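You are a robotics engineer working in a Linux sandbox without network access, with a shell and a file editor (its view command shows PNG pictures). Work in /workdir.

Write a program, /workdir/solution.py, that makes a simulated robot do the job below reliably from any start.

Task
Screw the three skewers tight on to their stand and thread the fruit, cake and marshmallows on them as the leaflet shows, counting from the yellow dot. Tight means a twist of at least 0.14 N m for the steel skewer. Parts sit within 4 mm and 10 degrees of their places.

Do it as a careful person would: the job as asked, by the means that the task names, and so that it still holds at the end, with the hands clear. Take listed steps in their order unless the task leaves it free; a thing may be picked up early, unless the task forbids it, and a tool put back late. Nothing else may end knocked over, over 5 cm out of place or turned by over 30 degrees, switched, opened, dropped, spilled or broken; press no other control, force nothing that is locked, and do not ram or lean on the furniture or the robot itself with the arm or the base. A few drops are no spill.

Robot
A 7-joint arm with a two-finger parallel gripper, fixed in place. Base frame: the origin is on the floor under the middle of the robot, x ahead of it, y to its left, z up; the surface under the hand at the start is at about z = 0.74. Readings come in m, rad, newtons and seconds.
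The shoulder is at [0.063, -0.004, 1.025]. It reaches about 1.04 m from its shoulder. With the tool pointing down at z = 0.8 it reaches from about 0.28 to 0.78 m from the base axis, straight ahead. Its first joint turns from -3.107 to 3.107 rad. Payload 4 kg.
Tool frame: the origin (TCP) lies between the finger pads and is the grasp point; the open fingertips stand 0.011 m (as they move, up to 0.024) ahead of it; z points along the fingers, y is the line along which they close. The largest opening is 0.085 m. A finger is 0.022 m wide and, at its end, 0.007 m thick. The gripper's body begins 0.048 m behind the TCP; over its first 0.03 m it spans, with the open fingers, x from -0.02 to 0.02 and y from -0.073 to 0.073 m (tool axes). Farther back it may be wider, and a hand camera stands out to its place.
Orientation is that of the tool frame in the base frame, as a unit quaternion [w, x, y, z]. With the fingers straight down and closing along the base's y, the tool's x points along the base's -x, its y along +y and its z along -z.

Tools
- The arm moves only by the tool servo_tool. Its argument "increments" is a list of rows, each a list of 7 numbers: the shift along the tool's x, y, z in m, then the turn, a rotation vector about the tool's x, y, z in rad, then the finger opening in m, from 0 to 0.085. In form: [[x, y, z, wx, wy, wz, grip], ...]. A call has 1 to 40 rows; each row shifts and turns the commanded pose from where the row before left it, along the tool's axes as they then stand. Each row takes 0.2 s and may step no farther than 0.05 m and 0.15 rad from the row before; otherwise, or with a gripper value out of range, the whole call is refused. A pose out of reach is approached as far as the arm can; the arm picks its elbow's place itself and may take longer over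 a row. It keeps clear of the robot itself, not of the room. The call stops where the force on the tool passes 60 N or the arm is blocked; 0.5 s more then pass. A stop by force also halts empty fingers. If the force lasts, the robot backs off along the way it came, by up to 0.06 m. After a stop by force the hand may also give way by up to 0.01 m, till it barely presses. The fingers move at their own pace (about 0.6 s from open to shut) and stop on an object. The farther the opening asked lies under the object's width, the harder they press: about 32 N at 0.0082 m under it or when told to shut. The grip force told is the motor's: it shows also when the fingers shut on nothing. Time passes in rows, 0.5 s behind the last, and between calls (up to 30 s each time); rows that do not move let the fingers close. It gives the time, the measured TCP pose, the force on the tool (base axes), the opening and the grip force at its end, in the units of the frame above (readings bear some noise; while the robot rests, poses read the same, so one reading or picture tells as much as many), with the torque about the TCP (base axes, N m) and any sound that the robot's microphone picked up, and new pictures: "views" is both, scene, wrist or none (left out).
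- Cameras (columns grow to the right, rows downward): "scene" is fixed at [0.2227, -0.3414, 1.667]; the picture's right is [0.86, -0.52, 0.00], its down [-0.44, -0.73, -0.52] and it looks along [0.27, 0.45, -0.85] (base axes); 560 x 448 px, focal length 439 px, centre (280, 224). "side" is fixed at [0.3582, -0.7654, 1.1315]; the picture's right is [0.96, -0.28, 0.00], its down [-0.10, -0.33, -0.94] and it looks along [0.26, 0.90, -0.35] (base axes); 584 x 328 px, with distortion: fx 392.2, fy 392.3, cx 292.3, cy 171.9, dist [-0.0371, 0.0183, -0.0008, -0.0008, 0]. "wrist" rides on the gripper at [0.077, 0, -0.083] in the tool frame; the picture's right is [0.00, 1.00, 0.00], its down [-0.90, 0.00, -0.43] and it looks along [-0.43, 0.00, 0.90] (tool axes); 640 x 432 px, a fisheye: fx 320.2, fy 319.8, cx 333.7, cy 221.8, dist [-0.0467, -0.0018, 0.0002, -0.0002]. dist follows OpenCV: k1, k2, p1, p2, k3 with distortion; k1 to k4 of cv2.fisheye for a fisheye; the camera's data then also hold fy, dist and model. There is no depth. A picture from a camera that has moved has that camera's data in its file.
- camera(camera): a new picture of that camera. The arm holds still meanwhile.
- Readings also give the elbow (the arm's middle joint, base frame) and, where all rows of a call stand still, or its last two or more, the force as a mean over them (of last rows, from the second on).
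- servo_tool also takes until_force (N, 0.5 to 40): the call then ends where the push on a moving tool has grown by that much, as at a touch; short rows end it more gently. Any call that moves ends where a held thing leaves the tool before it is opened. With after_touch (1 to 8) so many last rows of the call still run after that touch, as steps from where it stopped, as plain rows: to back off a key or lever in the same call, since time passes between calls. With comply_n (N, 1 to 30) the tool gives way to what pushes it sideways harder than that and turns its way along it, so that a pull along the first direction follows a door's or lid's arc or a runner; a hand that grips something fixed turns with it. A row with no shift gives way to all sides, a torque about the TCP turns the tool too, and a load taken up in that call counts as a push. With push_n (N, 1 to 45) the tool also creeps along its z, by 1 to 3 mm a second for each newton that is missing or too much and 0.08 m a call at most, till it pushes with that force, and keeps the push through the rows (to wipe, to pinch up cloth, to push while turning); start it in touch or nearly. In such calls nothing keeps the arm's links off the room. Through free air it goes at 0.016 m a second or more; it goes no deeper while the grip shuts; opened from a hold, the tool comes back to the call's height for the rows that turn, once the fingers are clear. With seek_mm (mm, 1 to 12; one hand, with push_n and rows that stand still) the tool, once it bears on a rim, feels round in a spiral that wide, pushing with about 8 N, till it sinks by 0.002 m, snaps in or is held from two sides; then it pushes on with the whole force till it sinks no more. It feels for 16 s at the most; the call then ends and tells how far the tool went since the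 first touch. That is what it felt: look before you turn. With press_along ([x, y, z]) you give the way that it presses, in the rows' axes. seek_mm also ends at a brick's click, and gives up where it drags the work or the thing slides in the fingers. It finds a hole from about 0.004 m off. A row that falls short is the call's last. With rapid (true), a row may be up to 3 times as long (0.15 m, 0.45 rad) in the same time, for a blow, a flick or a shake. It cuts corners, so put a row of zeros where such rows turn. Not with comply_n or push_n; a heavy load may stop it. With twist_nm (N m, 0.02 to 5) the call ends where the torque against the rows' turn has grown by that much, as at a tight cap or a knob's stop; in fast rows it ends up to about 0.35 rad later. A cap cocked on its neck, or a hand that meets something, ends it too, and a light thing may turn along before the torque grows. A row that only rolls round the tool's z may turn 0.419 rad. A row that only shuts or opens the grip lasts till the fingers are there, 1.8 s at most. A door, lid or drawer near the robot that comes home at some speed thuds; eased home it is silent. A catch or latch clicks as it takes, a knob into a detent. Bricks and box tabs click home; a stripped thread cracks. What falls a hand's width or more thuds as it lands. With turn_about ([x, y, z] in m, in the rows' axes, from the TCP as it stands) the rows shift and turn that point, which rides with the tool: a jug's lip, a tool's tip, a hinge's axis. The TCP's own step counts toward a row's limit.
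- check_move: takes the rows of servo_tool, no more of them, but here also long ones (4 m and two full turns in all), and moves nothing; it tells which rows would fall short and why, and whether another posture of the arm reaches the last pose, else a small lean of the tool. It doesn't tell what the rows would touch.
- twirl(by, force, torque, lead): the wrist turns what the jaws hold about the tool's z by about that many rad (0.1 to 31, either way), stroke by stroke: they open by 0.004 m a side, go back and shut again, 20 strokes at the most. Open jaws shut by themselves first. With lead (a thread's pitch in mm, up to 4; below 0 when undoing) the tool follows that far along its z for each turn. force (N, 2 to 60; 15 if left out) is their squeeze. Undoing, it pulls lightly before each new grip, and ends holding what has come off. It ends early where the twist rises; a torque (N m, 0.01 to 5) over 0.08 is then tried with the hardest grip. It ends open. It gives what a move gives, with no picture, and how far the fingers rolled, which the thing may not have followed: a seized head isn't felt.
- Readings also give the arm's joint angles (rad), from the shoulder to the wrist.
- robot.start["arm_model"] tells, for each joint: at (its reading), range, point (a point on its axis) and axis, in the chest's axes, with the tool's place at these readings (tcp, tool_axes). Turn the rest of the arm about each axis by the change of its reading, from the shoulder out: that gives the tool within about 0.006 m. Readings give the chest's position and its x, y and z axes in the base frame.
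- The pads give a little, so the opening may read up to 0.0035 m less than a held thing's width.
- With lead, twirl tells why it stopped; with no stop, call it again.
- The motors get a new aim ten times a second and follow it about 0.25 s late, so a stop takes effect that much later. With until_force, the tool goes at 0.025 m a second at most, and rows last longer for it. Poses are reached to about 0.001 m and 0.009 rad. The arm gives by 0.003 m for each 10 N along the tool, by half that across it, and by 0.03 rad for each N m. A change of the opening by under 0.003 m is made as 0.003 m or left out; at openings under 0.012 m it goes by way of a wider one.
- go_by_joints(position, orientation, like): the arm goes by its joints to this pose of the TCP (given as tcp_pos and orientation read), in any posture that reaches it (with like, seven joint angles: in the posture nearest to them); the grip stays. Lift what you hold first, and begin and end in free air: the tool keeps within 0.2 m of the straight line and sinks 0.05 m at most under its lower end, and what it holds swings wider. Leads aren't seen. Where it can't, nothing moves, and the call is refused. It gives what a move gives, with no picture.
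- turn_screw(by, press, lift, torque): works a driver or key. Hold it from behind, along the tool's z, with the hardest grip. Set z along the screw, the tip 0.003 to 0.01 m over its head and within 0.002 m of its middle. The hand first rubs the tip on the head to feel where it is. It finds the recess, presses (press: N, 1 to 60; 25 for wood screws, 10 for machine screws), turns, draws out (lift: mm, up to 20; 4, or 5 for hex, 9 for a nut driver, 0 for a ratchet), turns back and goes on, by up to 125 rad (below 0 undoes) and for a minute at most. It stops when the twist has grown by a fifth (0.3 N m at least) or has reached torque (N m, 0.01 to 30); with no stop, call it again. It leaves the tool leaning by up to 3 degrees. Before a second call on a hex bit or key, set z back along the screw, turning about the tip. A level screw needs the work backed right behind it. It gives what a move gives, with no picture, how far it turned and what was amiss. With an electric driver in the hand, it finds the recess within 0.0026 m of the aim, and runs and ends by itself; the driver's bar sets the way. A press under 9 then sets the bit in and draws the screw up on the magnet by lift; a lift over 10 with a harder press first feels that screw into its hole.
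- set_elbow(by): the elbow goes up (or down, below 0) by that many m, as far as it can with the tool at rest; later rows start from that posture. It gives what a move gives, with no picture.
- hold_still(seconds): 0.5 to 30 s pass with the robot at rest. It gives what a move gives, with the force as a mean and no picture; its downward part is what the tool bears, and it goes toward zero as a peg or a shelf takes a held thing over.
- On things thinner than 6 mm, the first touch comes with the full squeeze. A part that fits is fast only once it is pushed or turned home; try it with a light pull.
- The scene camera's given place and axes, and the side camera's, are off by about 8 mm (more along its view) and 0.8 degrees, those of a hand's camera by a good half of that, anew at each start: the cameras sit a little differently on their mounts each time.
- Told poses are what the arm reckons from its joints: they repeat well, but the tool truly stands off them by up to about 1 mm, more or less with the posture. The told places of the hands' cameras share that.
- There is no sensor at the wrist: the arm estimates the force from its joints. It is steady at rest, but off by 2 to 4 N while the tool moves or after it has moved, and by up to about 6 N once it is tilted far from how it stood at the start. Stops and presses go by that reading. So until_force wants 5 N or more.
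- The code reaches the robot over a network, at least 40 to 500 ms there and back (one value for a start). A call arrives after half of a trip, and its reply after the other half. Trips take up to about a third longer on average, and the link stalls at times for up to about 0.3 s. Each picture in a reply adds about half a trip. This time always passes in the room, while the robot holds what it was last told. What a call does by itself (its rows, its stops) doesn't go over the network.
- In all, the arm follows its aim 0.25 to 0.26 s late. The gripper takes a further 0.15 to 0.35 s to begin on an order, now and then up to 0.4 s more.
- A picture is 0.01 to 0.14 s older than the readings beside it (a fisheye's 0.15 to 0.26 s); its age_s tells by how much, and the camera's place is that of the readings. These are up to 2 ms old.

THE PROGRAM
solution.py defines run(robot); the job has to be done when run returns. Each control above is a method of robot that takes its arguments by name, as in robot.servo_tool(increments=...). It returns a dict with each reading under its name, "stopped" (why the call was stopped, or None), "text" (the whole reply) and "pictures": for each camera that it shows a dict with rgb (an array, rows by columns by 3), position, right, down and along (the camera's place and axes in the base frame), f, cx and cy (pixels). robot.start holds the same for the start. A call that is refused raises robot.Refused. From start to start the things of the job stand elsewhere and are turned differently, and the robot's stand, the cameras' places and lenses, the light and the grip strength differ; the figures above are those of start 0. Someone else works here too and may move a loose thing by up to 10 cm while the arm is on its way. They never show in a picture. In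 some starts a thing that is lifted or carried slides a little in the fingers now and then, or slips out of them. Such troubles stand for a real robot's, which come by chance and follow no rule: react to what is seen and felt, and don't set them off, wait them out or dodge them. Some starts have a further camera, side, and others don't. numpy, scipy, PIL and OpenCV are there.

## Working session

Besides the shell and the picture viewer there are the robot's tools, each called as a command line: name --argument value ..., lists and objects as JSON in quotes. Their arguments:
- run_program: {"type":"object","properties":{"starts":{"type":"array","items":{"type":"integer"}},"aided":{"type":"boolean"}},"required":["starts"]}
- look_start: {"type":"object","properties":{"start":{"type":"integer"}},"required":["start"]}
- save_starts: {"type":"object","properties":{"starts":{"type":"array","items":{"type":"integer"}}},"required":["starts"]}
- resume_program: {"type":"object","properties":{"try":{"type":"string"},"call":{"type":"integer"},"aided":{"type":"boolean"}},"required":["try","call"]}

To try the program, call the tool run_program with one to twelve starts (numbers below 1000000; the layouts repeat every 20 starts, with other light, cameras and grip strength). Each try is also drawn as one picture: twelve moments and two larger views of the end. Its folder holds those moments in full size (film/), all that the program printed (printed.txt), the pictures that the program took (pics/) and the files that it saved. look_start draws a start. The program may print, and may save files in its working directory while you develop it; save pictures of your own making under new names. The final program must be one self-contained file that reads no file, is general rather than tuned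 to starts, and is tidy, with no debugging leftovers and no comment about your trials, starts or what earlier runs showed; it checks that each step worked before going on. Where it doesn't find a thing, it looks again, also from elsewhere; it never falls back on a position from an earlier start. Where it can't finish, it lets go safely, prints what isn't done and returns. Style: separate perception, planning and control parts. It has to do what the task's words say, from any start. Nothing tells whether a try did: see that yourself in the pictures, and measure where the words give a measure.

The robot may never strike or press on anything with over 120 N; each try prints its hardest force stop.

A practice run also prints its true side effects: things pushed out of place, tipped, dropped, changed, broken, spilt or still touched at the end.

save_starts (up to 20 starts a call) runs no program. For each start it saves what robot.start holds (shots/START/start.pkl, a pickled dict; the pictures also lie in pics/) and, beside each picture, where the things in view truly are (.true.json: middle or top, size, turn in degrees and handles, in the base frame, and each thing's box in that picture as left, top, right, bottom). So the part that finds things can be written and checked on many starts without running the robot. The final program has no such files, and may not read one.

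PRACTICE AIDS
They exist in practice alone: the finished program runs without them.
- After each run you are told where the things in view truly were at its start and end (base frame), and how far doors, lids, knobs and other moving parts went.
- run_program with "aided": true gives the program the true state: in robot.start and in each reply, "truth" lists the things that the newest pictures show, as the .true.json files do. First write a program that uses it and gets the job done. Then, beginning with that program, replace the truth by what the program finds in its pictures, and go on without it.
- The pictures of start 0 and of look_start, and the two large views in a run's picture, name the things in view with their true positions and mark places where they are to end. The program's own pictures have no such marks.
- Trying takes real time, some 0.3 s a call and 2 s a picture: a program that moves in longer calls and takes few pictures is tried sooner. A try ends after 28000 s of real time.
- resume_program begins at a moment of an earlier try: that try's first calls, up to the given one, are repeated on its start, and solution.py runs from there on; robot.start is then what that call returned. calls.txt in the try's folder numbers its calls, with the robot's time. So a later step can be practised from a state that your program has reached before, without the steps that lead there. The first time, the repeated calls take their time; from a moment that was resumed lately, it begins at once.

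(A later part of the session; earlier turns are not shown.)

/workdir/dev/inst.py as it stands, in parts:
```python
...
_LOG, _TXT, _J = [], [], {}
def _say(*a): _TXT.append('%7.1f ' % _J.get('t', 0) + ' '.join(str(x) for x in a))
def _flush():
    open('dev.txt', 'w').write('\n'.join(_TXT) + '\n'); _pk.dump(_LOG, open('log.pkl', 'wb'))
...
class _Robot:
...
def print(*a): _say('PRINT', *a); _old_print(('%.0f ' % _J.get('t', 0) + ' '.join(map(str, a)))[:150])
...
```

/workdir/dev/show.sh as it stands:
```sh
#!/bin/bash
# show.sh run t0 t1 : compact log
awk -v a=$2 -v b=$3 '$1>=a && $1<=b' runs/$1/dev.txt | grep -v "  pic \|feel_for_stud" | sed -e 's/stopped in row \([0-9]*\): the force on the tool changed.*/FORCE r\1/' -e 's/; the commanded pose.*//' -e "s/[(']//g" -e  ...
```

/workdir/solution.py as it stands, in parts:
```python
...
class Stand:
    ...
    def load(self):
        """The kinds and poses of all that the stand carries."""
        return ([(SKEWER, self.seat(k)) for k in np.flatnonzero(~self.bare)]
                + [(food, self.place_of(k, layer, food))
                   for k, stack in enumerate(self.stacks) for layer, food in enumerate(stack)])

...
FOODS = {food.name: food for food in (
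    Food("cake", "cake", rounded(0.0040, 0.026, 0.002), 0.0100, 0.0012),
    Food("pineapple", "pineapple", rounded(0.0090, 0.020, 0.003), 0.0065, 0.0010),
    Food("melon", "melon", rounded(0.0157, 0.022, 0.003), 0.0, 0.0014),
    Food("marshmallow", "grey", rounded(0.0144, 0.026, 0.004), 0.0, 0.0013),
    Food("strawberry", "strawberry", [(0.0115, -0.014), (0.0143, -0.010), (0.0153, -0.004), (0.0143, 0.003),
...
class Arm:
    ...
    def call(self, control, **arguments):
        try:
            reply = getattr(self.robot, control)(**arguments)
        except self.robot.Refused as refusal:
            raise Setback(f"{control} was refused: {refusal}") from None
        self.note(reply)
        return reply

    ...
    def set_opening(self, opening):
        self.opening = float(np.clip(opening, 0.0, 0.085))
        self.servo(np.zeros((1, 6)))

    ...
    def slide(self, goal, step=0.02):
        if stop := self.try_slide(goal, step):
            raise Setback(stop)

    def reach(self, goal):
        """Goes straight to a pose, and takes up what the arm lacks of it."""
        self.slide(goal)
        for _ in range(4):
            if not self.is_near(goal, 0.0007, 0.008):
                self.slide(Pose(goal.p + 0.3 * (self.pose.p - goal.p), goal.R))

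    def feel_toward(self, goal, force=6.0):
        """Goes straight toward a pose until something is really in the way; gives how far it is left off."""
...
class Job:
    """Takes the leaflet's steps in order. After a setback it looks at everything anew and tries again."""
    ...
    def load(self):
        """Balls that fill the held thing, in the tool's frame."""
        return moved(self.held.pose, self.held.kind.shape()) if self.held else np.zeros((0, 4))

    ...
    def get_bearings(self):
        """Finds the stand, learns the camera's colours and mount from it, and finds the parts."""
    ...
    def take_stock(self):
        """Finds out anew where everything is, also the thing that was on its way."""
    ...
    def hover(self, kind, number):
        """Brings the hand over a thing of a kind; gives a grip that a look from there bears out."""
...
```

```bash
cd /workdir && ls runs/019_start5 && head -c 1500 runs/019_start5/calls.txt; echo; sed -n 425,432p runs/019_start5/calls.txt | cut -c1-250; for r in 010 011 012 013 014; do echo "== $r"; head -c 1500 runs/${r}_start0/printed.txt; done
```

```text
calls.txt
dev.txt
film
film.png
log.pkl
pics
printed.txt
solution.py
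1 5.0 s go_by_joints
2 10.1 s go_by_joints
3 11.3 s hold_still
4 11.7 s camera
5 14.4 s go_by_joints
6 15.7 s hold_still
7 16.0 s camera
8 19.3 s go_by_joints
9 20.6 s hold_still
10 20.9 s camera
11 24.0 s go_by_joints
12 25.3 s hold_still
13 25.6 s camera
14 28.5 s go_by_joints
15 29.8 s hold_still
16 30.1 s camera
17 33.1 s go_by_joints
18 34.4 s hold_still
19 34.7 s camera
20 37.6 s go_by_joints
21 38.9 s hold_still
22 39.1 s camera
23 41.6 s go_by_joints
24 42.9 s hold_still
25 43.2 s camera
26 51.7 s go_by_joints
27 53.0 s hold_still
28 53.3 s camera
29 58.4 s go_by_joints
30 63.1 s go_by_joints
31 64.4 s hold_still
32 64.7 s camera
33 68.3 s go_by_joints
34 71.5 s go_by_joints
35 72.8 s hold_still
36 73.1 s camera
37 78.1 s go_by_joints
38 79.4 s hold_still
39 79.7 s camera
40 83.6 s go_by_joints
41 87.4 s go_by_joints
42 88.7 s hold_still
43 89.0 s camera
44 94.0 s servo_tool
45 98.4 s go_by_joints
46 99.7 s hold_still
47 100.0 s camera
48 101.8 s servo_tool
49 102.8 s servo_tool
50 107.0 s servo_tool
51 108.4 s servo_tool
52 111.0 s servo_tool
53 112.3 s hold_still
54 112.6 s camera
55 114.3 s go_by_joints
56 119.3 s go_by_joints
57 123.8 s go_by_joints
58 125.2 s go_by_joints
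59 126.5 s hold_still
60 126.8 s camera
61 128.7 s servo_tool
62 129.9 s hold_still
63 130.2 s camera
64 131.6 s servo_tool
65 133.8 s servo_tool
66 135.1 s servo_tool
67 136.1 s servo_tool
68 137.1 s servo_tool
69 138.8 s servo_tool
70 140.0 s servo_tool
71 141.4 s servo_tool
72 142.6 s servo_t
425 1038.4 s servo_tool
426 1039.7 s hold_still
427 1040.0 s camera
428 1041.5 s servo_tool
429 1042.7 s servo_tool
430 1044.1 s servo_tool
431 1047.1 s servo_tool
432 1048.4 s hold_still
== 010
go [0.744 0.044 0.85 ] strain 1.25 [0.27 1.25 0.   0.42 0.46 1.61 0.8 ] 5.4 [-0.0001 -0.0002  0.0006] None
t: 9.3 | tcp_pos: [0.7433, 0.0437, 0.7695] | force: [-0.3, -1.1, 0.2] | wrist_torque: [0.17, -0.06, 0.16] | grip_width: 0.0185 | gripper_force: 0.1
t: 12.3 | tcp_pos: [0.7434, 0.0438, 0.7702] | force: [-0.6, -0.7, 0.7] | mean force: [-0.51, -0.73, 0.74] | wrist_torque: [0.16, -0.06, 0.13] | grip_width: 0.0048 | gripper_force: 29.6
t: 14.8 | tcp_pos: [0.7139, 0.0445, 0.9196] | force: [-1.1, -0.1, -1.9] | wrist_torque: [0.0, -0.04, 0.0] | grip_width: 0.0048 | gripper_force: 29.5
go [0.569 0.159 0.912] strain 0.41 [ 0.88  0.82  0.    1.95 -1.61 -1.21  0.39] 27.8 [ 0.0003 -0.0001  0.0005] None
  slide: stopped in row 6: the force on the tool changed by as much as was asked; the commanded pose now lies on the row's line, as far along as the tool got
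0.0 0.0 [-0.0005 -0.0003  0.0009] [-0.5, -0.5, 2.1]
  slide: stopped in row 10: the force on the tool changed by as much as was asked; the commanded pose now lies on the row's line, as far along as the tool got
0.002 0 [ 0.001   0.0016 -0.0061] [-2.1, -0.2, 1.4]
  slide: stopped in row 6: the force on the tool changed by as much as was asked; the commanded pose now lies on the row's line, as far along as the tool got
-0.002 0 [-0.0015 -0.      0.0011] [0.3, -0.9, 1.0]
  slide: stopped in row 9: the force on the tool changed by as much as was asked; the commanded pose now lies on the row's line, as far along as the tool got
0 0.002== 011
rod [0.58619013 0.14967811 0.79892748]
go [0.586 0.15  0.96 ] strain 0.0 [ 0.28  0.63  0.    1.25  0.    1.26 -0.03] 66.0 [ 0.      0.0001 -0.0001] None
t: 132.6 | tcp_pos: [0.5857, 0.1502, 0.8929] | force: [0.7, -0.1, 0.9] | mean force: [0.74, -0.06, 0.36] | wrist_torque: [0.03, 0.29, -0.06] | grip_width: 0.0127 | gripper_force: 0.0 | fingers rolled: 15.882 | strokes: 6
['stopped', 'text', 't', 'tcp_pos', 'orientation', 'force', 'mean force', 'wrist_torque', 'grip_width', 'gripper_force', 'joint angles', 'elbow', 'chest position', 'chest axes', 'fingers rolled', 'strokes', 'truth', 'pictures']
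t: 193.7 | tcp_pos: [0.5865, 0.1508, 0.8929] | force: [1.6, 0.6, 0.1] | mean force: [1.87, -0.05, 0.05] | wrist_torque: [-0.04, 0.42, -0.13] | grip_width: 0.0127 | gripper_force: 0.1 | fingers rolled: 12.566 | strokes: 5
['stopped', 'text', 't', 'tcp_pos', 'orientation', 'force', 'mean force', 'wrist_torque', 'grip_width', 'gripper_force', 'joint angles', 'elbow', 'chest position', 'chest axes', 'fingers rolled', 'strokes', 'truth', 'pictures']
== 012
[ 0.696  0.771  0.771  1.403 -0.553  1.168 -2.937]
[-0.278  1.056 -1.292  1.353  1.019  1.431 -1.241]
open az -15.8 [-0.19, 0.25, 0.16] [1.39, 0.67, 0.86] 0.0127 0.1 [([0.586, 0.15, 0.837], -160.0)] []
free az -21.3 [0.0, 0.41, -0.18] [1.65, 0.16, 0.66] 0.0127 0.1 [([0.586, 0.15, 0.837], -160.0)] []
free az -27.2 [0.02, 0.26, -0.07] [1.26, 0.37, 1.2] 0.0127 0.1 [([0.586, 0.15, 0.837], -160.0)] []
free az -33.0 [-0.12, 0.3, -0.08] [0.63, 0.1, 0.89] 0.0127 0.0 [([0.586, 0.15, 0.837], -160.0)] []
shut az -33.0 [-0.24, 0.37, 0.06] [-1.01, -1.65, 1.33] 0.0048 29.1 [([0.586, 0.15, 0.837], -160.0)] []
turn az -37.5 [-0.04, 0.35, -0.19] [-0.53, -1.7, 1.32] 0.0048 29.3 [([0.586, 0.15, 0.837], -160.0)] []
turn az -42.2 [-0.33, 0.3, 0.11] [-0.59, -1.19, 2.11] 0.0048 29.7 [([0.586, 0.15, 0.837], -160.0)] []
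turn az -46.7 [-0.31, 0.55, -0.14] [-0.39, -1.51, 1.47] 0.0048 29.3 [([0.586, 0.15, 0.837], -160.0)] []
turn az -51.3 [-0.18, 0.49, 0.13] [-2.1, -3.31, 1.48] 0.0048 28.9 [([0.586, 0.15, 0.837], -160.0)] []
turn az -55.7 [-0.23, 0.47, 0.15] [-1.58, -2.82, 1.55] 0.0048 29.6 [([0.586, 0.15, 0.837], -160.0)] []
turn az -60.5 [-0.16, 0.37, 0.03] [-1.59, -2.62, 1.82] 0.0048 29.6 [([0.586, 0.15, 0.837], -160.0)] []
turn az -64.9 [-0.12, 0.48, 0.11] [-1.67, -3.16, 1.14] 0.0048 29.3 [([0.586, 0.15, 0.837], -160.0)] []
turn az -69.5 [-0.15, 0.67, 0.09] [-1.58, -1.57, 0.82] 0.0048 29.7 [([0.586, 0.15, 0.837], -160.0)] []
turn az -73.9 [-0.12, 0.6, 0.16] [-3.68, -2.2, 1.08] 0.0048 29.4 [([0.586, == 013
go [0.558 0.159 0.823] strain 0.19 [ 0.74  0.82  0.    2.2  -1.12 -0.9   0.14] 212.7 [0.0001 0.0002 0.0001] None
at az -16.9 [ 0.12  0.34 -0.03] [0.01 0.01 0.01] [0.49, -0.2, 1.47] 0.0449 0.1 [([0.586, 0.15, 0.837], -160.0)]
shut az -17.1 [0.15 0.27 0.04] [0.01 0.01 0.02] [0.56, -0.1, 1.61] 0.0295 32.4 [([0.586, 0.15, 0.837], -160.0)]
0.11, 0.43, 0.13] | grip_width: 0.0295 | gripper_force: 31.6
knob az -21.9 [0.09 0.39 0.08] [0.01 0.01 0.02] [0.42, 1.02, 2.23] 0.0295 31.9 [([0.586, 0.15, 0.837], -164.0)]
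[0.05, 0.39, 0.2] | grip_width: 0.0295 | gripper_force: 31.5
knob az -26.5 [0.02 0.37 0.11] [0.01 0.01 0.03] [0.15, 0.83, 1.51] 0.0295 30.6 [([0.586, 0.15, 0.837], -166.0)]
0.14, 0.27, 0.15] | grip_width: 0.0293 | gripper_force: 29.7
knob az -31.0 [0.18 0.26 0.11] [0.01 0.01 0.01] [-2.89, -0.25, 1.82] 0.0293 30.0 [([0.586, 0.15, 0.837], -167.0)]
0.28, 0.24, 0.11] | grip_width: 0.0293 | gripper_force: 30.1
knob az -35.6 [0.25 0.22 0.13] [0.01 0.02 0.03] [-2.28, 0.35, 1.22] 0.0288 30.0 [([0.586, 0.15, 0.837], -171.0)]
0.24, 0.19, 0.12] | grip_width: 0.0288 | gripper_force: 29.4
knob az -40.1 [0.25 0.18 0.05] [0.01 0.01 0.02] [-3.17, -0.58, 1.52] 0.0288 30.5 [([0.586, 0.15, 0.837], -175.0)]
0.03, 0.06, 0.25] | grip_width: 0.0288 | gripper_force: 29.9
knob az -44.7 [0.04 0.09 0.21] [0.01 0.01 0.03] [-3.57, -0.41, 0.9] 0.0288 29.8 [([0.586, 0.15, 0.837], -180.0)]
-0.16, 0.24, 0.2] | grip_width: 0.0288 | gripper_force: 30.4
knob az -49.5 [-0.17  0.21  0.17] [0.02 0.01 0.09] [-3.38,== 014
rod az -176.2 [0.5869, 0.15, 0.8929] [-0.01, 0.39, -0.06] [1.7, -1.7, 0.1] 0.0048 29.5 [] 
push az -176.2 [0.5869, 0.15, 0.8929] [-0.06, 0.46, -0.05] [-0.9, -2.4, 5.3] 0.0048 29.3 [] 
push az -176.2 [0.587, 0.15, 0.8929] [-0.07, 0.54, -0.05] [-2.3, -2.8, 10.3] 0.0048 29.8 [] 
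push az -176.2 [0.5869, 0.15, 0.8929] [-0.07, 0.57, -0.06] [-3.9, -3.0, 15.2] 0.0048 29.3 [] 
push az -176.2 [0.5871, 0.15, 0.8921] [-0.15, 0.44, -0.17] [-5.1, -3.3, 18.8] 0.0048 29.9 [] 
push az -176.2 [0.5878, 0.1498, 0.8898] [-0.33, 0.51, 0.12] [-3.0, -2.7, 19.7] 0.0048 29.8 [] 
go [0.558 0.159 0.823] strain 0.19 [ 0.74  0.82  0.    2.2  -1.12 -0.9   0.14] 225.3 [0.0002 0.0006 0.    ] None
at az -17.3 [0.5732, 0.1531, 0.7824] [0.18, 0.48, 0.19] [-0.8, -0.8, 1.8] 0.0449 0.1 [([0.586, 0.15, 0.837], -160.0)] 
free twist az -51.5 [0.5765, 0.1603, 0.7825] [0.15, 0.14, 0.07] [-0.4, -1.2, -0.8] 0.0449 0.1 [] 
back az -17.3 [0.5734, 0.1532, 0.7835] [0.08, 0.18, -0.07] [0.5, 0.2, 0.3] 0.0449 0.1 [] 
shut az -17.2 [0.5735, 0.1537, 0.7832] [0.11, 0.31, -0.03] [2.2, 1.9, 0.5] 0.0295 31.1 [] 
twist az -39.0 [0.5741, 0.1589, 0.7834] [0.04, 0.0, 0.02] [0.2, 0.3, -0.4] 0.0288 30.3 [([0.586, 0.15, 0.837], -175.0)] stopped in row 14: the torque grew by the amount asked; the commanded 
open az -39.0 [0.5741, 0.1589, 0.7834] [-0.01, 0.03, 0.05] [0.1, -1.1, -0.5] 0.0456 0.0 [] 
back az -17.2 [0.5716, 0.1541, 0.7833] [0.06, 0.08, -0.16] [1.9, -0.6, 0.1] 0.0456 0.0 [] 
shut az -17.2 [0.5718, 0.1542, 0.7831] [0.12, 0.09, -0.
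```

```bash
cd /workdir && for f in e2 e7 e8 e9; do echo "=== $f"; grep -n "grip\|open" dev/$f.py | cut -c1-200 | head -14; done; for r in 003_start0 005_start40 006_start40 007_start0 008_start0 009_start0; do echo "== $r"; grep -c . runs/$r/printed.txt; done
```

```text
=== e2
20:                s+=f"| {r['t']} w={r['grip_width']*1000:.1f} F={r['gripper_force']} {'STOP' if r['stopped'] else ''}"
=== e7
4:    print(tag,'az %.1f'%np.degrees(np.arctan2(x[1],x[0])),r['wrist_torque'],r['mean force'],r['grip_width'],r['gripper_force'],[(a['centre'],a['yaw']) for a in t],[l for l in r['text'].split('\n') i
6:    A=Arm(robot); A.opening=0.0127
8:    A.servo([[0,0,0,0,0,-0.4,A.opening]]*7); print(A.joints)
9:    tell(A,'open')
11:        A.servo([[0,0,0,0,0,0.1,A.opening]]); tell(A,'free')
12:    A.set_opening(0); tell(A,'shut')
14:        A.servo([[0,0,0,0,0,0.08,A.opening]]); tell(A,'turn')
15:    A.set_opening(0.02); tell(A,'open')
20:    A.set_opening(0.05)
22:    A.set_opening(0); tell(A,'shut')
27:    A.set_opening(0.05); tell(A,'open')
=== e8
7:    print(tag,'az %.1f'%np.degrees(np.arctan2(x[1],x[0])),T.mean(0).round(2),T.std(0).round(2),r['mean force'],r['grip_width'],r['gripper_force'],[(a['centre'],a['yaw']) for a in t])
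9:    A=Arm(robot); A.opening=0.0127
14:    A.set_opening(0.045)
16:    A.set_opening(0); tell(A,'shut')
21:    A.set_opening(0.045); tell(A,'open')
=== e9
5:    print(tag,'az %.1f'%np.degrees(np.arctan2(x[1],x[0])),r['tcp_pos'],r['wrist_torque'],r['force'],r['grip_width'],r['gripper_force'],[(a['centre'],a['yaw']) for a in t],(r['stopped'] or '')[:70])
8:    return A.servo([[0,0,0,*(a*by/n),A.opening]]*n,turn_about=[float(v) for v in A.pose.local(c)],**k)
10:    A=Arm(robot); A.opening=0.0127
12:    A.set_opening(0); A.wait(0.5); tell(A,'rod',0)
15:    A.set_opening(0.0127)
19:    A.set_opening(0.045)
24:        A.set_opening(0); tell(A,'shut',0)
26:        A.set_opening(0.045); tell(A,'open',0)
== 003_start0
47
== 005_start40
21
== 006_start40
28
== 007_start0
29
== 008_start0
25
== 009_start0
25
```

```bash
cd /workdir && cat dev/e2.py | cut -c1-220; cut -c1-220 runs/005_start40/printed.txt; cut -c1-220 runs/006_start40/printed.txt; tail -22 runs/006_start40/solution.py | cut -c1-200
```

```text
def near(T,p,n): return min([t for t in T if t['name'][:3]==n],key=lambda t:np.linalg.norm(np.array(t['centre'])[:2]-p[:2]))
def run(robot):
    A=Arm(robot); T=robot.start['truth']
    print(robot.check_move(increments=[[0,0,0.01,0,0,0,0.05]]))
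    jobs=[('cak',(0.498,0.257),28,-6),('cak',(0.469,0.501),28,-8),('cak',(0.527,0.428),28,-11),('mar',(0.463,0.397),29,-8),('mar',(0.617,0.308),29,-12),('cor',(0.461,0.331),31,-6),('cor',(0.698,0.253),31,-8),('cor',(0.51
    for n,xy,w,d in jobs:
        c=np.array([*xy,0])
        for k in range(2):
            r=A.move([c[0],c[1],0.82],toolR(np.pi,0),g=0.06,views='both')
            t=near(r['truth'],c,n); c=np.array(t['centre']); 
        az=np.pi+(np.radians(t['yaw'])+np.pi/4)%(np.pi/2)-np.pi/4 if n in('cak','pin') else np.pi*0.75
        if n=='mel': az=np.pi
        R=toolR(az,0); z=t['foot_top_z'][0]+0.026
        A.move([c[0],c[1],0.82],R,g=0.045); A.move([c[0],c[1],z],R,step=0.02)
        for k in range(2):
            g=(w+d)/1000; A.g=g
            s=f"{t['name'][:6]} d={d} "
            r=A.upd(robot.servo_tool(increments=[[0,0,0.00001,0,0,0,g]],views='none'))
            for k in range(4):
                s+=f"| {r['t']} w={r['grip_width']*1000:.1f} F={r['gripper_force']} {'STOP' if r['stopped'] else ''}"
                r=robot.hold_still(seconds=0.5)
            print(s)
            A.move([c[0],c[1],z],R,g=(w+12)/1000,still=2)
        A.move([c[0],c[1],0.83],R)
{'stopped': None, 'text': 'every row is in reach', 'every row is in reach': '', 'truth': [{'name': 'cake cube', 'centre': [0.469, 0.501, 0.753], 'size': [0.028, 0.028, 0.026], 'yaw': -101.0, 'tilt': 0, 'foot_top_z': [0.7
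cake c d=-6 | 9.8 w=18.7 F=22.0 | 10.8 w=22.9 F=5.1 | 11.9 w=22.1 F=2.3 | 13.1 w=22.1 F=2.8 
cake c d=-6 | 16.6 w=22.4 F=1.6 | 17.7 w=22.4 F=1.9 | 18.8 w=22.4 F=1.5 | 19.9 w=22.4 F=2.2 
cake c d=-8 | 30.2 w=20.3 F=0.1 | 31.3 w=20.3 F=0.0 | 32.5 w=20.3 F=0.0 | 33.5 w=20.3 F=0.1 
cake c d=-8 | 37.3 w=20.3 F=0.1 | 38.4 w=20.3 F=0.0 | 39.5 w=20.3 F=0.1 | 40.6 w=20.3 F=0.1 
cake c d=-11 | 49.6 w=17.2 F=0.1 | 50.7 w=17.2 F=0.1 | 51.8 w=17.2 F=0.1 | 52.9 w=17.2 F=0.2 
cake c d=-11 | 56.5 w=17.2 F=0.0 | 57.6 w=17.2 F=0.0 | 58.7 w=17.2 F=0.1 | 59.8 w=17.2 F=0.2 
marshm d=-8 | 68.9 w=21.3 F=0.0 | 70.0 w=21.3 F=0.1 | 71.2 w=21.3 F=0.0 | 72.3 w=21.3 F=0.0 
marshm d=-8 | 75.9 w=21.3 F=0.0 | 77.0 w=21.3 F=0.1 | 78.1 w=21.3 F=0.0 | 79.2 w=21.3 F=0.1 
marshm d=-12 | 90.0 w=17.2 F=0.1 | 91.1 w=17.2 F=0.0 | 92.2 w=17.2 F=0.0 | 93.4 w=17.2 F=0.1 
marshm d=-12 | 97.0 w=17.2 F=0.0 | 98.2 w=17.2 F=0.0 | 99.3 w=17.2 F=0.1 | 100.4 w=17.2 F=0.1 
cored  d=-6 | 109.3 w=25.2 F=0.0 | 110.4 w=25.2 F=0.0 | 111.5 w=25.2 F=0.0 | 112.7 w=25.2 F=0.1 
cored  d=-6 | 116.3 w=25.2 F=0.1 | 117.4 w=25.2 F=0.0 | 118.5 w=25.2 F=0.1 | 119.6 w=25.2 F=0.1 
cored  d=-8 | 129.2 w=23.1 F=0.0 | 130.3 w=23.1 F=0.0 | 131.4 w=23.1 F=0.0 | 132.5 w=23.1 F=0.0 
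cored  d=-8 | 136.2 w=23.1 F=0.0 | 137.3 w=23.1 F=0.0 | 138.3 w=23.1 F=0.1 | 139.5 w=23.1 F=0.0 
cored  d=-11 | 148.5 w=20.3 F=0.1 | 149.8 w=20.3 F=0.1 | 150.8 w=20.3 F=0.0 | 151.9 w=20.3 F=0.1 
cored  d=-11 | 155.6 w=20.3 F=0.0 | 156.7 w=20.3 F=0.1 | 157.8 w=20.3 F=0.1 | 158.9 w=20.3 F=0.0 
melon  d=-8 | 169.9 w=27.6 F=18.5 | 171.0 w=27.6 F=18.6 | 172.1 w=27.6 F=18.2 | 173.2 w=27.6 F=18.0 
melon  d=-8 | 176.7 w=27.6 F=15.9 | 177.8 w=27.6 F=16.2 | 179.0 w=27.6 F=15.3 | 180.1 w=27.6 F=15.0 
melon  d=-11 | 192.0 w=25.5 F=26.4 | 193.1 w=25.5 F=22.1 | 194.2 w=25.5 F=21.7 | 195.3 w=25.5 F=21.3 
melon  d=-11 | 199.6 w=25.2 F=20.9 | 200.7 w=25.2 F=21.0 | 201.8 w=25.2 F=21.1 | 202.9 w=25.2 F=20.9 
t: 26.8
tcp_pos: [0.4764, 0.4349, 0.8221]
orientation: [-0.001, -0.091, 0.996, 0.0]
force: [-0.1, -1.0, -0.5]
wrist_torque: [0.23, -0.02, 0.04]
grip_width: 0.0603
gripper_force: 0.0
joint angles: [1.339, 1.412, 1.695, 1.218, -1.463, 1.742, -3.061]
elbow: [0.1681, 0.4019, 1.0852]
out of reach, approached as far as the arm can: row 1 (row 1: joint 7 at its end (1 is at the shoulder); short by 0.033 m and 0.087 rad)
joints allow a turn about the tool's z of: [0.0, -6.109]
chest position: [0.0, -0.0001, 1.0249]
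chest axes: [[1.0, 0.0, 0.0], [0.0, 1.0, 0.0], [0.0, 0.0, 1.0]]
would fall short: row 1, 2, 3 (row 1: joint 7 at its end (1 is at the shoulder); short by 0.022 m and 0.122 rad; another posture of the arm reaches the last pose)
{'stopped': None, 'text': "t: 28.4\ntcp_pos: [0.4764, 0.4348, 0.8221]\norientation: [-0.001, -0.091, 0.996, -0.001]\nforce: [-0.1, -1.0, -0.5]\nwrist_torque: [0.23, -0.02, 0.03]\ngrip_width: 0.0452\ngripper_force: 0.1\nj
t: 29.1
tcp_pos: [0.475, 0.4366, 0.8214]
orientation: [-0.001, -0.091, 0.996, -0.001]
force: [-0.5, -0.4, 0.5]
wrist_torque: [0.23, -0.05, -0.03]
grip_width: 0.0452
gripper_force: 0.0
joint angles: [1.342, 1.429, 1.721, 1.218, -1.487, 1.761, -3.063]
elbow: [0.167, 0.404, 1.078]
out of reach, approached as far as the arm can: row 1 (row 1: joint 7 at its end (1 is at the shoulder); short by 0.016 m and 0.07 rad)
joints allow a turn about the tool's z of: [0.0, -6.109]
chest position: [0.0, -0.0001, 1.0249]
chest axes: [[1.0, 0.0, 0.0], [0.0, 1.0, 0.0], [0.0, 0.0, 1.0]]
        else:
            xy=q[...,:2]/q[...,2:]; r2=(xy**2).sum(-1,keepdims=True); xy=xy*(1+s.k[0]*r2+s.k[1]*r2*r2)
        return xy*s.f+s.c
    def ray(s,uv):
        xy=(np.asarray(uv,float)-s.c)/s.f; d=np.linalg.norm(xy,axis=-1)+1e-12
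        if s.model=='fisheye':
            t=d.copy()
            for i in range(8): t2=t*t; t=d/(1+t2*(s.k[0]+t2*(s.k[1]+t2*(s.k[2]+t2*s.k[3]))))
            v=np.concatenate([xy*(np.sin(t)/d)[...,None],np.cos(t)[...,None]],-1)
        else:
            r=d.copy()
            for i in range(8): r=d/(1+s.k[0]*r*r+s.k[1]*r**4)
            v=np.concatenate([xy*(r/d)[...,None],np.ones_like(d)[...,None]],-1); v/=np.linalg.norm(v,axis=-1,keepdims=True)
        return v@s.R.T
    def onz(s,uv,z):
        v=s.ray(uv); return s.pos+v*((z-s.pos[2])/v[...,2])[...,None]
def run(robot):
    A=Arm(robot); print(robot.start['text'])
    R=toolR(np.pi-np.radians(11),0)
    print(robot.check_move(increments=A.rows([0.469,0.501,0.82],R,0.045))['text'])
    r=A.move([0.469,0.501,0.82],R,g=0.045); print({k:v for k,v in r.items() if k not in('pictures','truth')})
    r=A.move([0.469,0.501,0.766],R,step=0.02); print(r['text'])
```

```bash
cd /workdir && cat > dev/x1.py <<'EOF'
def _rd(r): return '%.1f/%.1f' % (r['grip_width']*1000, r['gripper_force'])
def run(robot):
    _J['job'] = j = Job(_Robot(robot)); A = j.arm; R = A.robot
    def go(g, rows=1, eps=0.0):
        t0=_J.get('t',0); A.opening=g; r = A.call('servo_tool', increments=[[0,0,eps,0,0,0,float(g)]]*rows, views='none'); return _rd(r)+'(%.1f)'%(r['t']-t0)
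    def hold(): return _rd(A.call('hold_still', seconds=0.5))
    try:
        _say('free', [ (go(0.0345), go(0.0295), hold()) for _ in range(12)])
        go(0.04); _say('small steps', [(g, go(g/1000), hold()) for g in (39.5,39,38.5,38,37.5,37,36.5,36,35,34,33,31,29)])
        for last in (35.5, 34.5, 33.5):
            go(0.045); go(0.04)
            r = A.call('servo_tool', increments=[[0,0,0,0,0,0,float(g/1000)] for g in np.arange(39.5,last-0.1,-0.5)], views='none'); _say('ramp', last, _rd(r), hold())
        j.get_bearings()
        for kind in FOODS.values():
            try:
                plan = j.hover(kind, 0); over, at = plan.poses
                A.set_opening(plan.opening); A.reach(over); A.feel_toward(at)
                W = plan.closed + kind.squeeze
                for s in (0.0006, 0.0012, 0.0018, 0.0024, 0.0012):
                    _say('GRIP', kind.name, '%.1f-%.1f' % (W*1000, s*1000), ' '.join((go(W+0.004), go(W-s)+' '+hold())[1]+' |' for _ in range(6)))
                A.set_opening(plan.opening); A.slide(over)
            except Setback as e: _say('setback', e); j.take_stock()
            _flush()
    except Exception: _say(_tb.format_exc())
    finally: _flush()
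EOF
cat > dev/mkx2.sh <<'EOF'
#!/bin/bash
cd /workdir; cat src/[a-e]*.py dev/inst.py dev/$1 > solution.py; python3 -m py_compile solution.py
EOF
chmod +x dev/mkx2.sh; dev/mkx2.sh x1.py
python3 - <<'EOF'
import pickle
L=pickle.load(open('/workdir/runs/019_start5/log.pkl','rb'))
for l in L:
    if 1030<l['t']<1140:
        for t in l['truth'] or []:
            if t['name'][:4]=='core' and abs(t['centre'][1]-0.366)<0.02: print(l['t'],t); break
EOF
```

```text
1039.7 {'name': 'cored strawberry', 'centre': [0.469, 0.366, 0.754], 'size': [0.031, 0.031, 0.028], 'yaw': 140.0, 'tilt': 0, 'foot_top_z': [0.74, 0.768]}
1048.4 {'name': 'cored strawberry', 'centre': [0.469, 0.366, 0.754], 'size': [0.031, 0.031, 0.028], 'yaw': 140.0, 'tilt': 0, 'foot_top_z': [0.74, 0.768]}
1058.3 {'name': 'cored strawberry', 'centre': [0.469, 0.366, 0.754], 'size': [0.031, 0.031, 0.028], 'yaw': 140.0, 'tilt': 0, 'foot_top_z': [0.74, 0.768]}
1062.7 {'name': 'cored strawberry', 'centre': [0.469, 0.366, 0.754], 'size': [0.031, 0.031, 0.028], 'yaw': 140.0, 'tilt': 0, 'foot_top_z': [0.74, 0.768]}
1067.7 {'name': 'cored strawberry', 'centre': [0.469, 0.366, 0.754], 'size': [0.031, 0.031, 0.028], 'yaw': 140.0, 'tilt': 0, 'foot_top_z': [0.74, 0.768]}
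1072.3 {'name': 'cored strawberry', 'centre': [0.469, 0.366, 0.754], 'size': [0.031, 0.031, 0.028], 'yaw': 140.0, 'tilt': 0, 'foot_top_z': [0.74, 0.768]}
1076.7 {'name': 'cored strawberry', 'centre': [0.469, 0.366, 0.754], 'size': [0.031, 0.031, 0.028], 'yaw': 140.0, 'tilt': 0, 'foot_top_z': [0.74, 0.768]}
1081.3 {'name': 'cored strawberry', 'centre': [0.469, 0.366, 0.754], 'size': [0.031, 0.031, 0.028], 'yaw': 140.0, 'tilt': 0, 'foot_top_z': [0.74, 0.768]}
1085.3 {'name': 'cored strawberry', 'centre': [0.469, 0.366, 0.754], 'size': [0.031, 0.031, 0.028], 'yaw': 140.0, 'tilt': 0, 'foot_top_z': [0.74, 0.768]}
1089.3 {'name': 'cored strawberry', 'centre': [0.469, 0.366, 0.754], 'size': [0.031, 0.031, 0.028], 'yaw': 140.0, 'tilt': 0, 'foot_top_z': [0.74, 0.768]}
1096.7 {'name': 'cored strawberry', 'centre': [0.469, 0.366, 0.754], 'size': [0.031, 0.031, 0.028], 'yaw': 140.0, 'tilt': 0, 'foot_top_z': [0.74, 0.768]}
1114.7 {'name': 'cored strawberry', 'centre': [0.469, 0.366, 0.754], 'size': [0.031, 0.031, 0.028], 'yaw': 140.0, 'tilt': 0, 'foot_top_z': [0.74, 0.768]}
1125.1 {'name': 'cored strawberry', 'centre': [0.469, 0.366, 0.754], 'size': [0.031, 0.031, 0.028], 'yaw': 140.0, 'tilt': 0, 'foot_top_z': [0.74, 0.768]}
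1137.5 {'name': 'cored strawberry', 'centre': [0.469, 0.366, 0.754], 'size': [0.031, 0.031, 0.028], 'yaw': 140.0, 'tilt': 0, 'foot_top_z': [0.74, 0.768]}
```

run_program --starts '[5,9,12]' --aided true

```text
start 5: the program ran to its end; ended at 886 s after 621 calls; force stops 0; side effects: none; picture: runs/020_start5/film.png
truly, at the start (base frame, m): cake cube middle [0.637, 0.404, 0.765], turned 83.0 degrees; cored strawberry middle [0.671, 0.244, 0.754], turned 178.0 degrees; marshmallow middle [0.757, 0.248, 0.753], turned 124.0 degrees; pineapple chunk middle [0.531, -0.334, 0.75], turned -70.0 degrees; melon round middle [0.466, 0.114, 0.751], turned 83.0 degrees; pineapple chunk middle [0.458, -0.229, 0.75], turned -150.0 degrees; cake cube middle [0.731, 0.348, 0.753], turned 177.0 degrees; melon round middle [0.743, 0.133, 0.751], turned 124.0 degrees; marshmallow middle [0.467, 0.309, 0.753], turned -110.0 degrees; cored strawberry middle [0.746, 0.502, 0.754], turned 0.0 degrees; melon round middle [0.528, -0.244, 0.763], turned 82.0 degrees; marshmallow middle [0.694, 0.531, 0.753], turned 35.0 degrees; cake cube middle [0.471, 0.485, 0.753], turned -107.0 degrees; cored strawberry middle [0.469, 0.366, 0.754], turned 140.0 degrees; pineapple chunk middle [0.584, -0.173, 0.762], turned 8.0 degrees; steel skewer middle [0.755, -0.181, 0.749], turned 53.0 degrees
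truly, at the end (base frame, m): cake cube middle [0.636, 0.405, 0.765], turned 83.0 degrees; cored strawberry middle [0.671, 0.244, 0.754], turned 178.0 degrees; marshmallow middle [0.757, 0.248, 0.753], turned 129.0 degrees; pineapple chunk middle [0.531, -0.334, 0.75], turned -70.0 degrees; melon round middle [0.466, 0.114, 0.751], turned 83.0 degrees; pineapple chunk middle [0.458, -0.229, 0.75], turned -150.0 degrees; cake cube middle [0.731, 0.348, 0.753], turned 177.0 degrees; melon round middle [0.743, 0.134, 0.751], turned 126.0 degrees; marshmallow middle [0.467, 0.309, 0.753], turned -110.0 degrees; cored strawberry middle [0.746, 0.502, 0.754], turned 0.0 degrees; melon round middle [0.528, -0.244, 0.763], turned 82.0 degrees; marshmallow middle [0.694, 0.531, 0.753], turned 35.0 degrees; cake cube middle [0.471, 0.485, 0.753], turned -107.0 degrees; cored strawberry middle [0.469, 0.366, 0.754], turned 140.0 degrees; pineapple chunk middle [0.585, -0.173, 0.762], turned 8.0 degrees; steel skewer middle [0.755, -0.181, 0.749], turned 53.0 degrees

start 9: the program ran to its end; ended at 997 s after 620 calls; force stops 0; side effects: none; picture: runs/020_start9/film.png
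truly, at the start (base frame, m): cake cube middle [0.716, 0.105, 0.753], turned 154.0 degrees; cored strawberry middle [0.667, 0.329, 0.766], turned 122.0 degrees; marshmallow middle [0.63, 0.406, 0.753], turned 85.0 degrees; pineapple chunk middle [0.449, -0.033, 0.75], turned -134.0 degrees; melon round middle [0.751, -0.206, 0.751], turned 34.0 degrees; pineapple chunk middle [0.654, -0.27, 0.762], turned 122.0 degrees; cake cube middle [0.697, 0.045, 0.753], turned -112.0 degrees; melon round middle [0.465, -0.251, 0.751], turned -2.0 degrees; marshmallow middle [0.484, 0.123, 0.753], turned -152.0 degrees; cored strawberry middle [0.559, 0.229, 0.766], turned -127.0 degrees; melon round middle [0.574, -0.403, 0.751], turned 161.0 degrees; marshmallow middle [0.75, 0.325, 0.753], turned 35.0 degrees; cake cube middle [0.513, 0.41, 0.753], turned 89.0 degrees; cored strawberry middle [0.682, -0.018, 0.754], turned 92.0 degrees; pineapple chunk middle [0.588, -0.248, 0.762], turned 52.0 degrees; steel skewer middle [0.757, -0.025, 0.749], turned -88.0 degrees
truly, at the end (base frame, m): cake cube middle [0.717, 0.105, 0.753], turned 154.0 degrees; cored strawberry middle [0.667, 0.328, 0.766], turned 121.0 degrees; marshmallow middle [0.629, 0.406, 0.753], turned 88.0 degrees; pineapple chunk middle [0.449, -0.033, 0.75], turned -134.0 degrees; melon round middle [0.751, -0.207, 0.751], turned 35.0 degrees; pineapple chunk middle [0.654, -0.27, 0.762], turned 122.0 degrees; cake cube middle [0.697, 0.045, 0.753], turned -112.0 degrees; melon round middle [0.465, -0.251, 0.751], turned -2.0 degrees; marshmallow middle [0.484, 0.123, 0.753], turned -152.0 degrees; cored strawberry middle [0.559, 0.229, 0.766], turned -127.0 degrees; melon round middle [0.574,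 -0.403, 0.751], turned 161.0 degrees; marshmallow middle [0.75, 0.325, 0.753], turned 35.0 degrees; cake cube middle [0.513, 0.41, 0.753], turned 89.0 degrees; cored strawberry middle [0.682, -0.018, 0.754], turned 92.0 degrees; pineapple chunk middle [0.588, -0.248, 0.762], turned 51.0 degrees; steel skewer middle [0.757, -0.025, 0.749], turned -88.0 degrees

start 12: the program ran to its end; ended at 869 s after 548 calls; force stops 0; side effects: none; picture: runs/020_start12/film.png
truly, at the start (base frame, m): cake cube middle [0.74, 0.187, 0.753], turned -129.0 degrees; cored strawberry middle [0.533, 0.333, 0.766], turned -158.0 degrees; marshmallow middle [0.685, 0.206, 0.753], turned -174.0 degrees; pineapple chunk middle [0.693, 0.113, 0.75], turned -81.0 degrees; melon round middle [0.664, -0.272, 0.751], turned -115.0 degrees; pineapple chunk middle [0.697, -0.079, 0.75], turned -101.0 degrees; cake cube middle [0.502, 0.459, 0.753], turned 6.0 degrees; melon round middle [0.746, 0.072, 0.751], turned -55.0 degrees; marshmallow middle [0.622, 0.318, 0.765], turned 52.0 degrees; cored strawberry middle [0.759, 0.308, 0.754], turned -5.0 degrees; melon round middle [0.485, -0.136, 0.751], turned -30.0 degrees; marshmallow middle [0.603, 0.431, 0.765], turned -157.0 degrees; cake cube middle [0.568, 0.515, 0.753], turned 74.0 degrees; cored strawberry middle [0.48, 0.079, 0.754], turned 116.0 degrees; pineapple chunk middle [0.784, -0.16, 0.75], turned 1.0 degrees; steel skewer middle [0.711, -0.165, 0.749], turned -120.0 degrees
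truly, at the end (base frame, m): cake cube middle [0.74, 0.187, 0.753], turned -129.0 degrees; cored strawberry middle [0.533, 0.334, 0.766], turned -165.0 degrees; marshmallow middle [0.685, 0.206, 0.753], turned -174.0 degrees; pineapple chunk middle [0.693, 0.113, 0.75], turned -81.0 degrees; melon round middle [0.665, -0.273, 0.751], turned -116.0 degrees; pineapple chunk middle [0.697, -0.079, 0.75], turned -101.0 degrees; cake cube middle [0.502, 0.459, 0.753], turned 6.0 degrees; melon round middle [0.746, 0.072, 0.751], turned -55.0 degrees; marshmallow middle [0.622, 0.318, 0.765], turned 52.0 degrees; cored strawberry middle [0.759, 0.308, 0.754], turned -5.0 degrees; melon round middle [0.485, -0.136, 0.751], turned -30.0 degrees; marshmallow middle [0.588, 0.349, 0.765], turned -159.0 degrees; cake cube middle [0.569, 0.517, 0.753], turned 74.0 degrees; cored strawberry middle [0.48, 0.079, 0.754], turned 116.0 degrees; pineapple chunk middle [0.784, -0.16, 0.75], turned 1.0 degrees; steel skewer middle [0.711, -0.165, 0.749], turned -120.0 degrees
```

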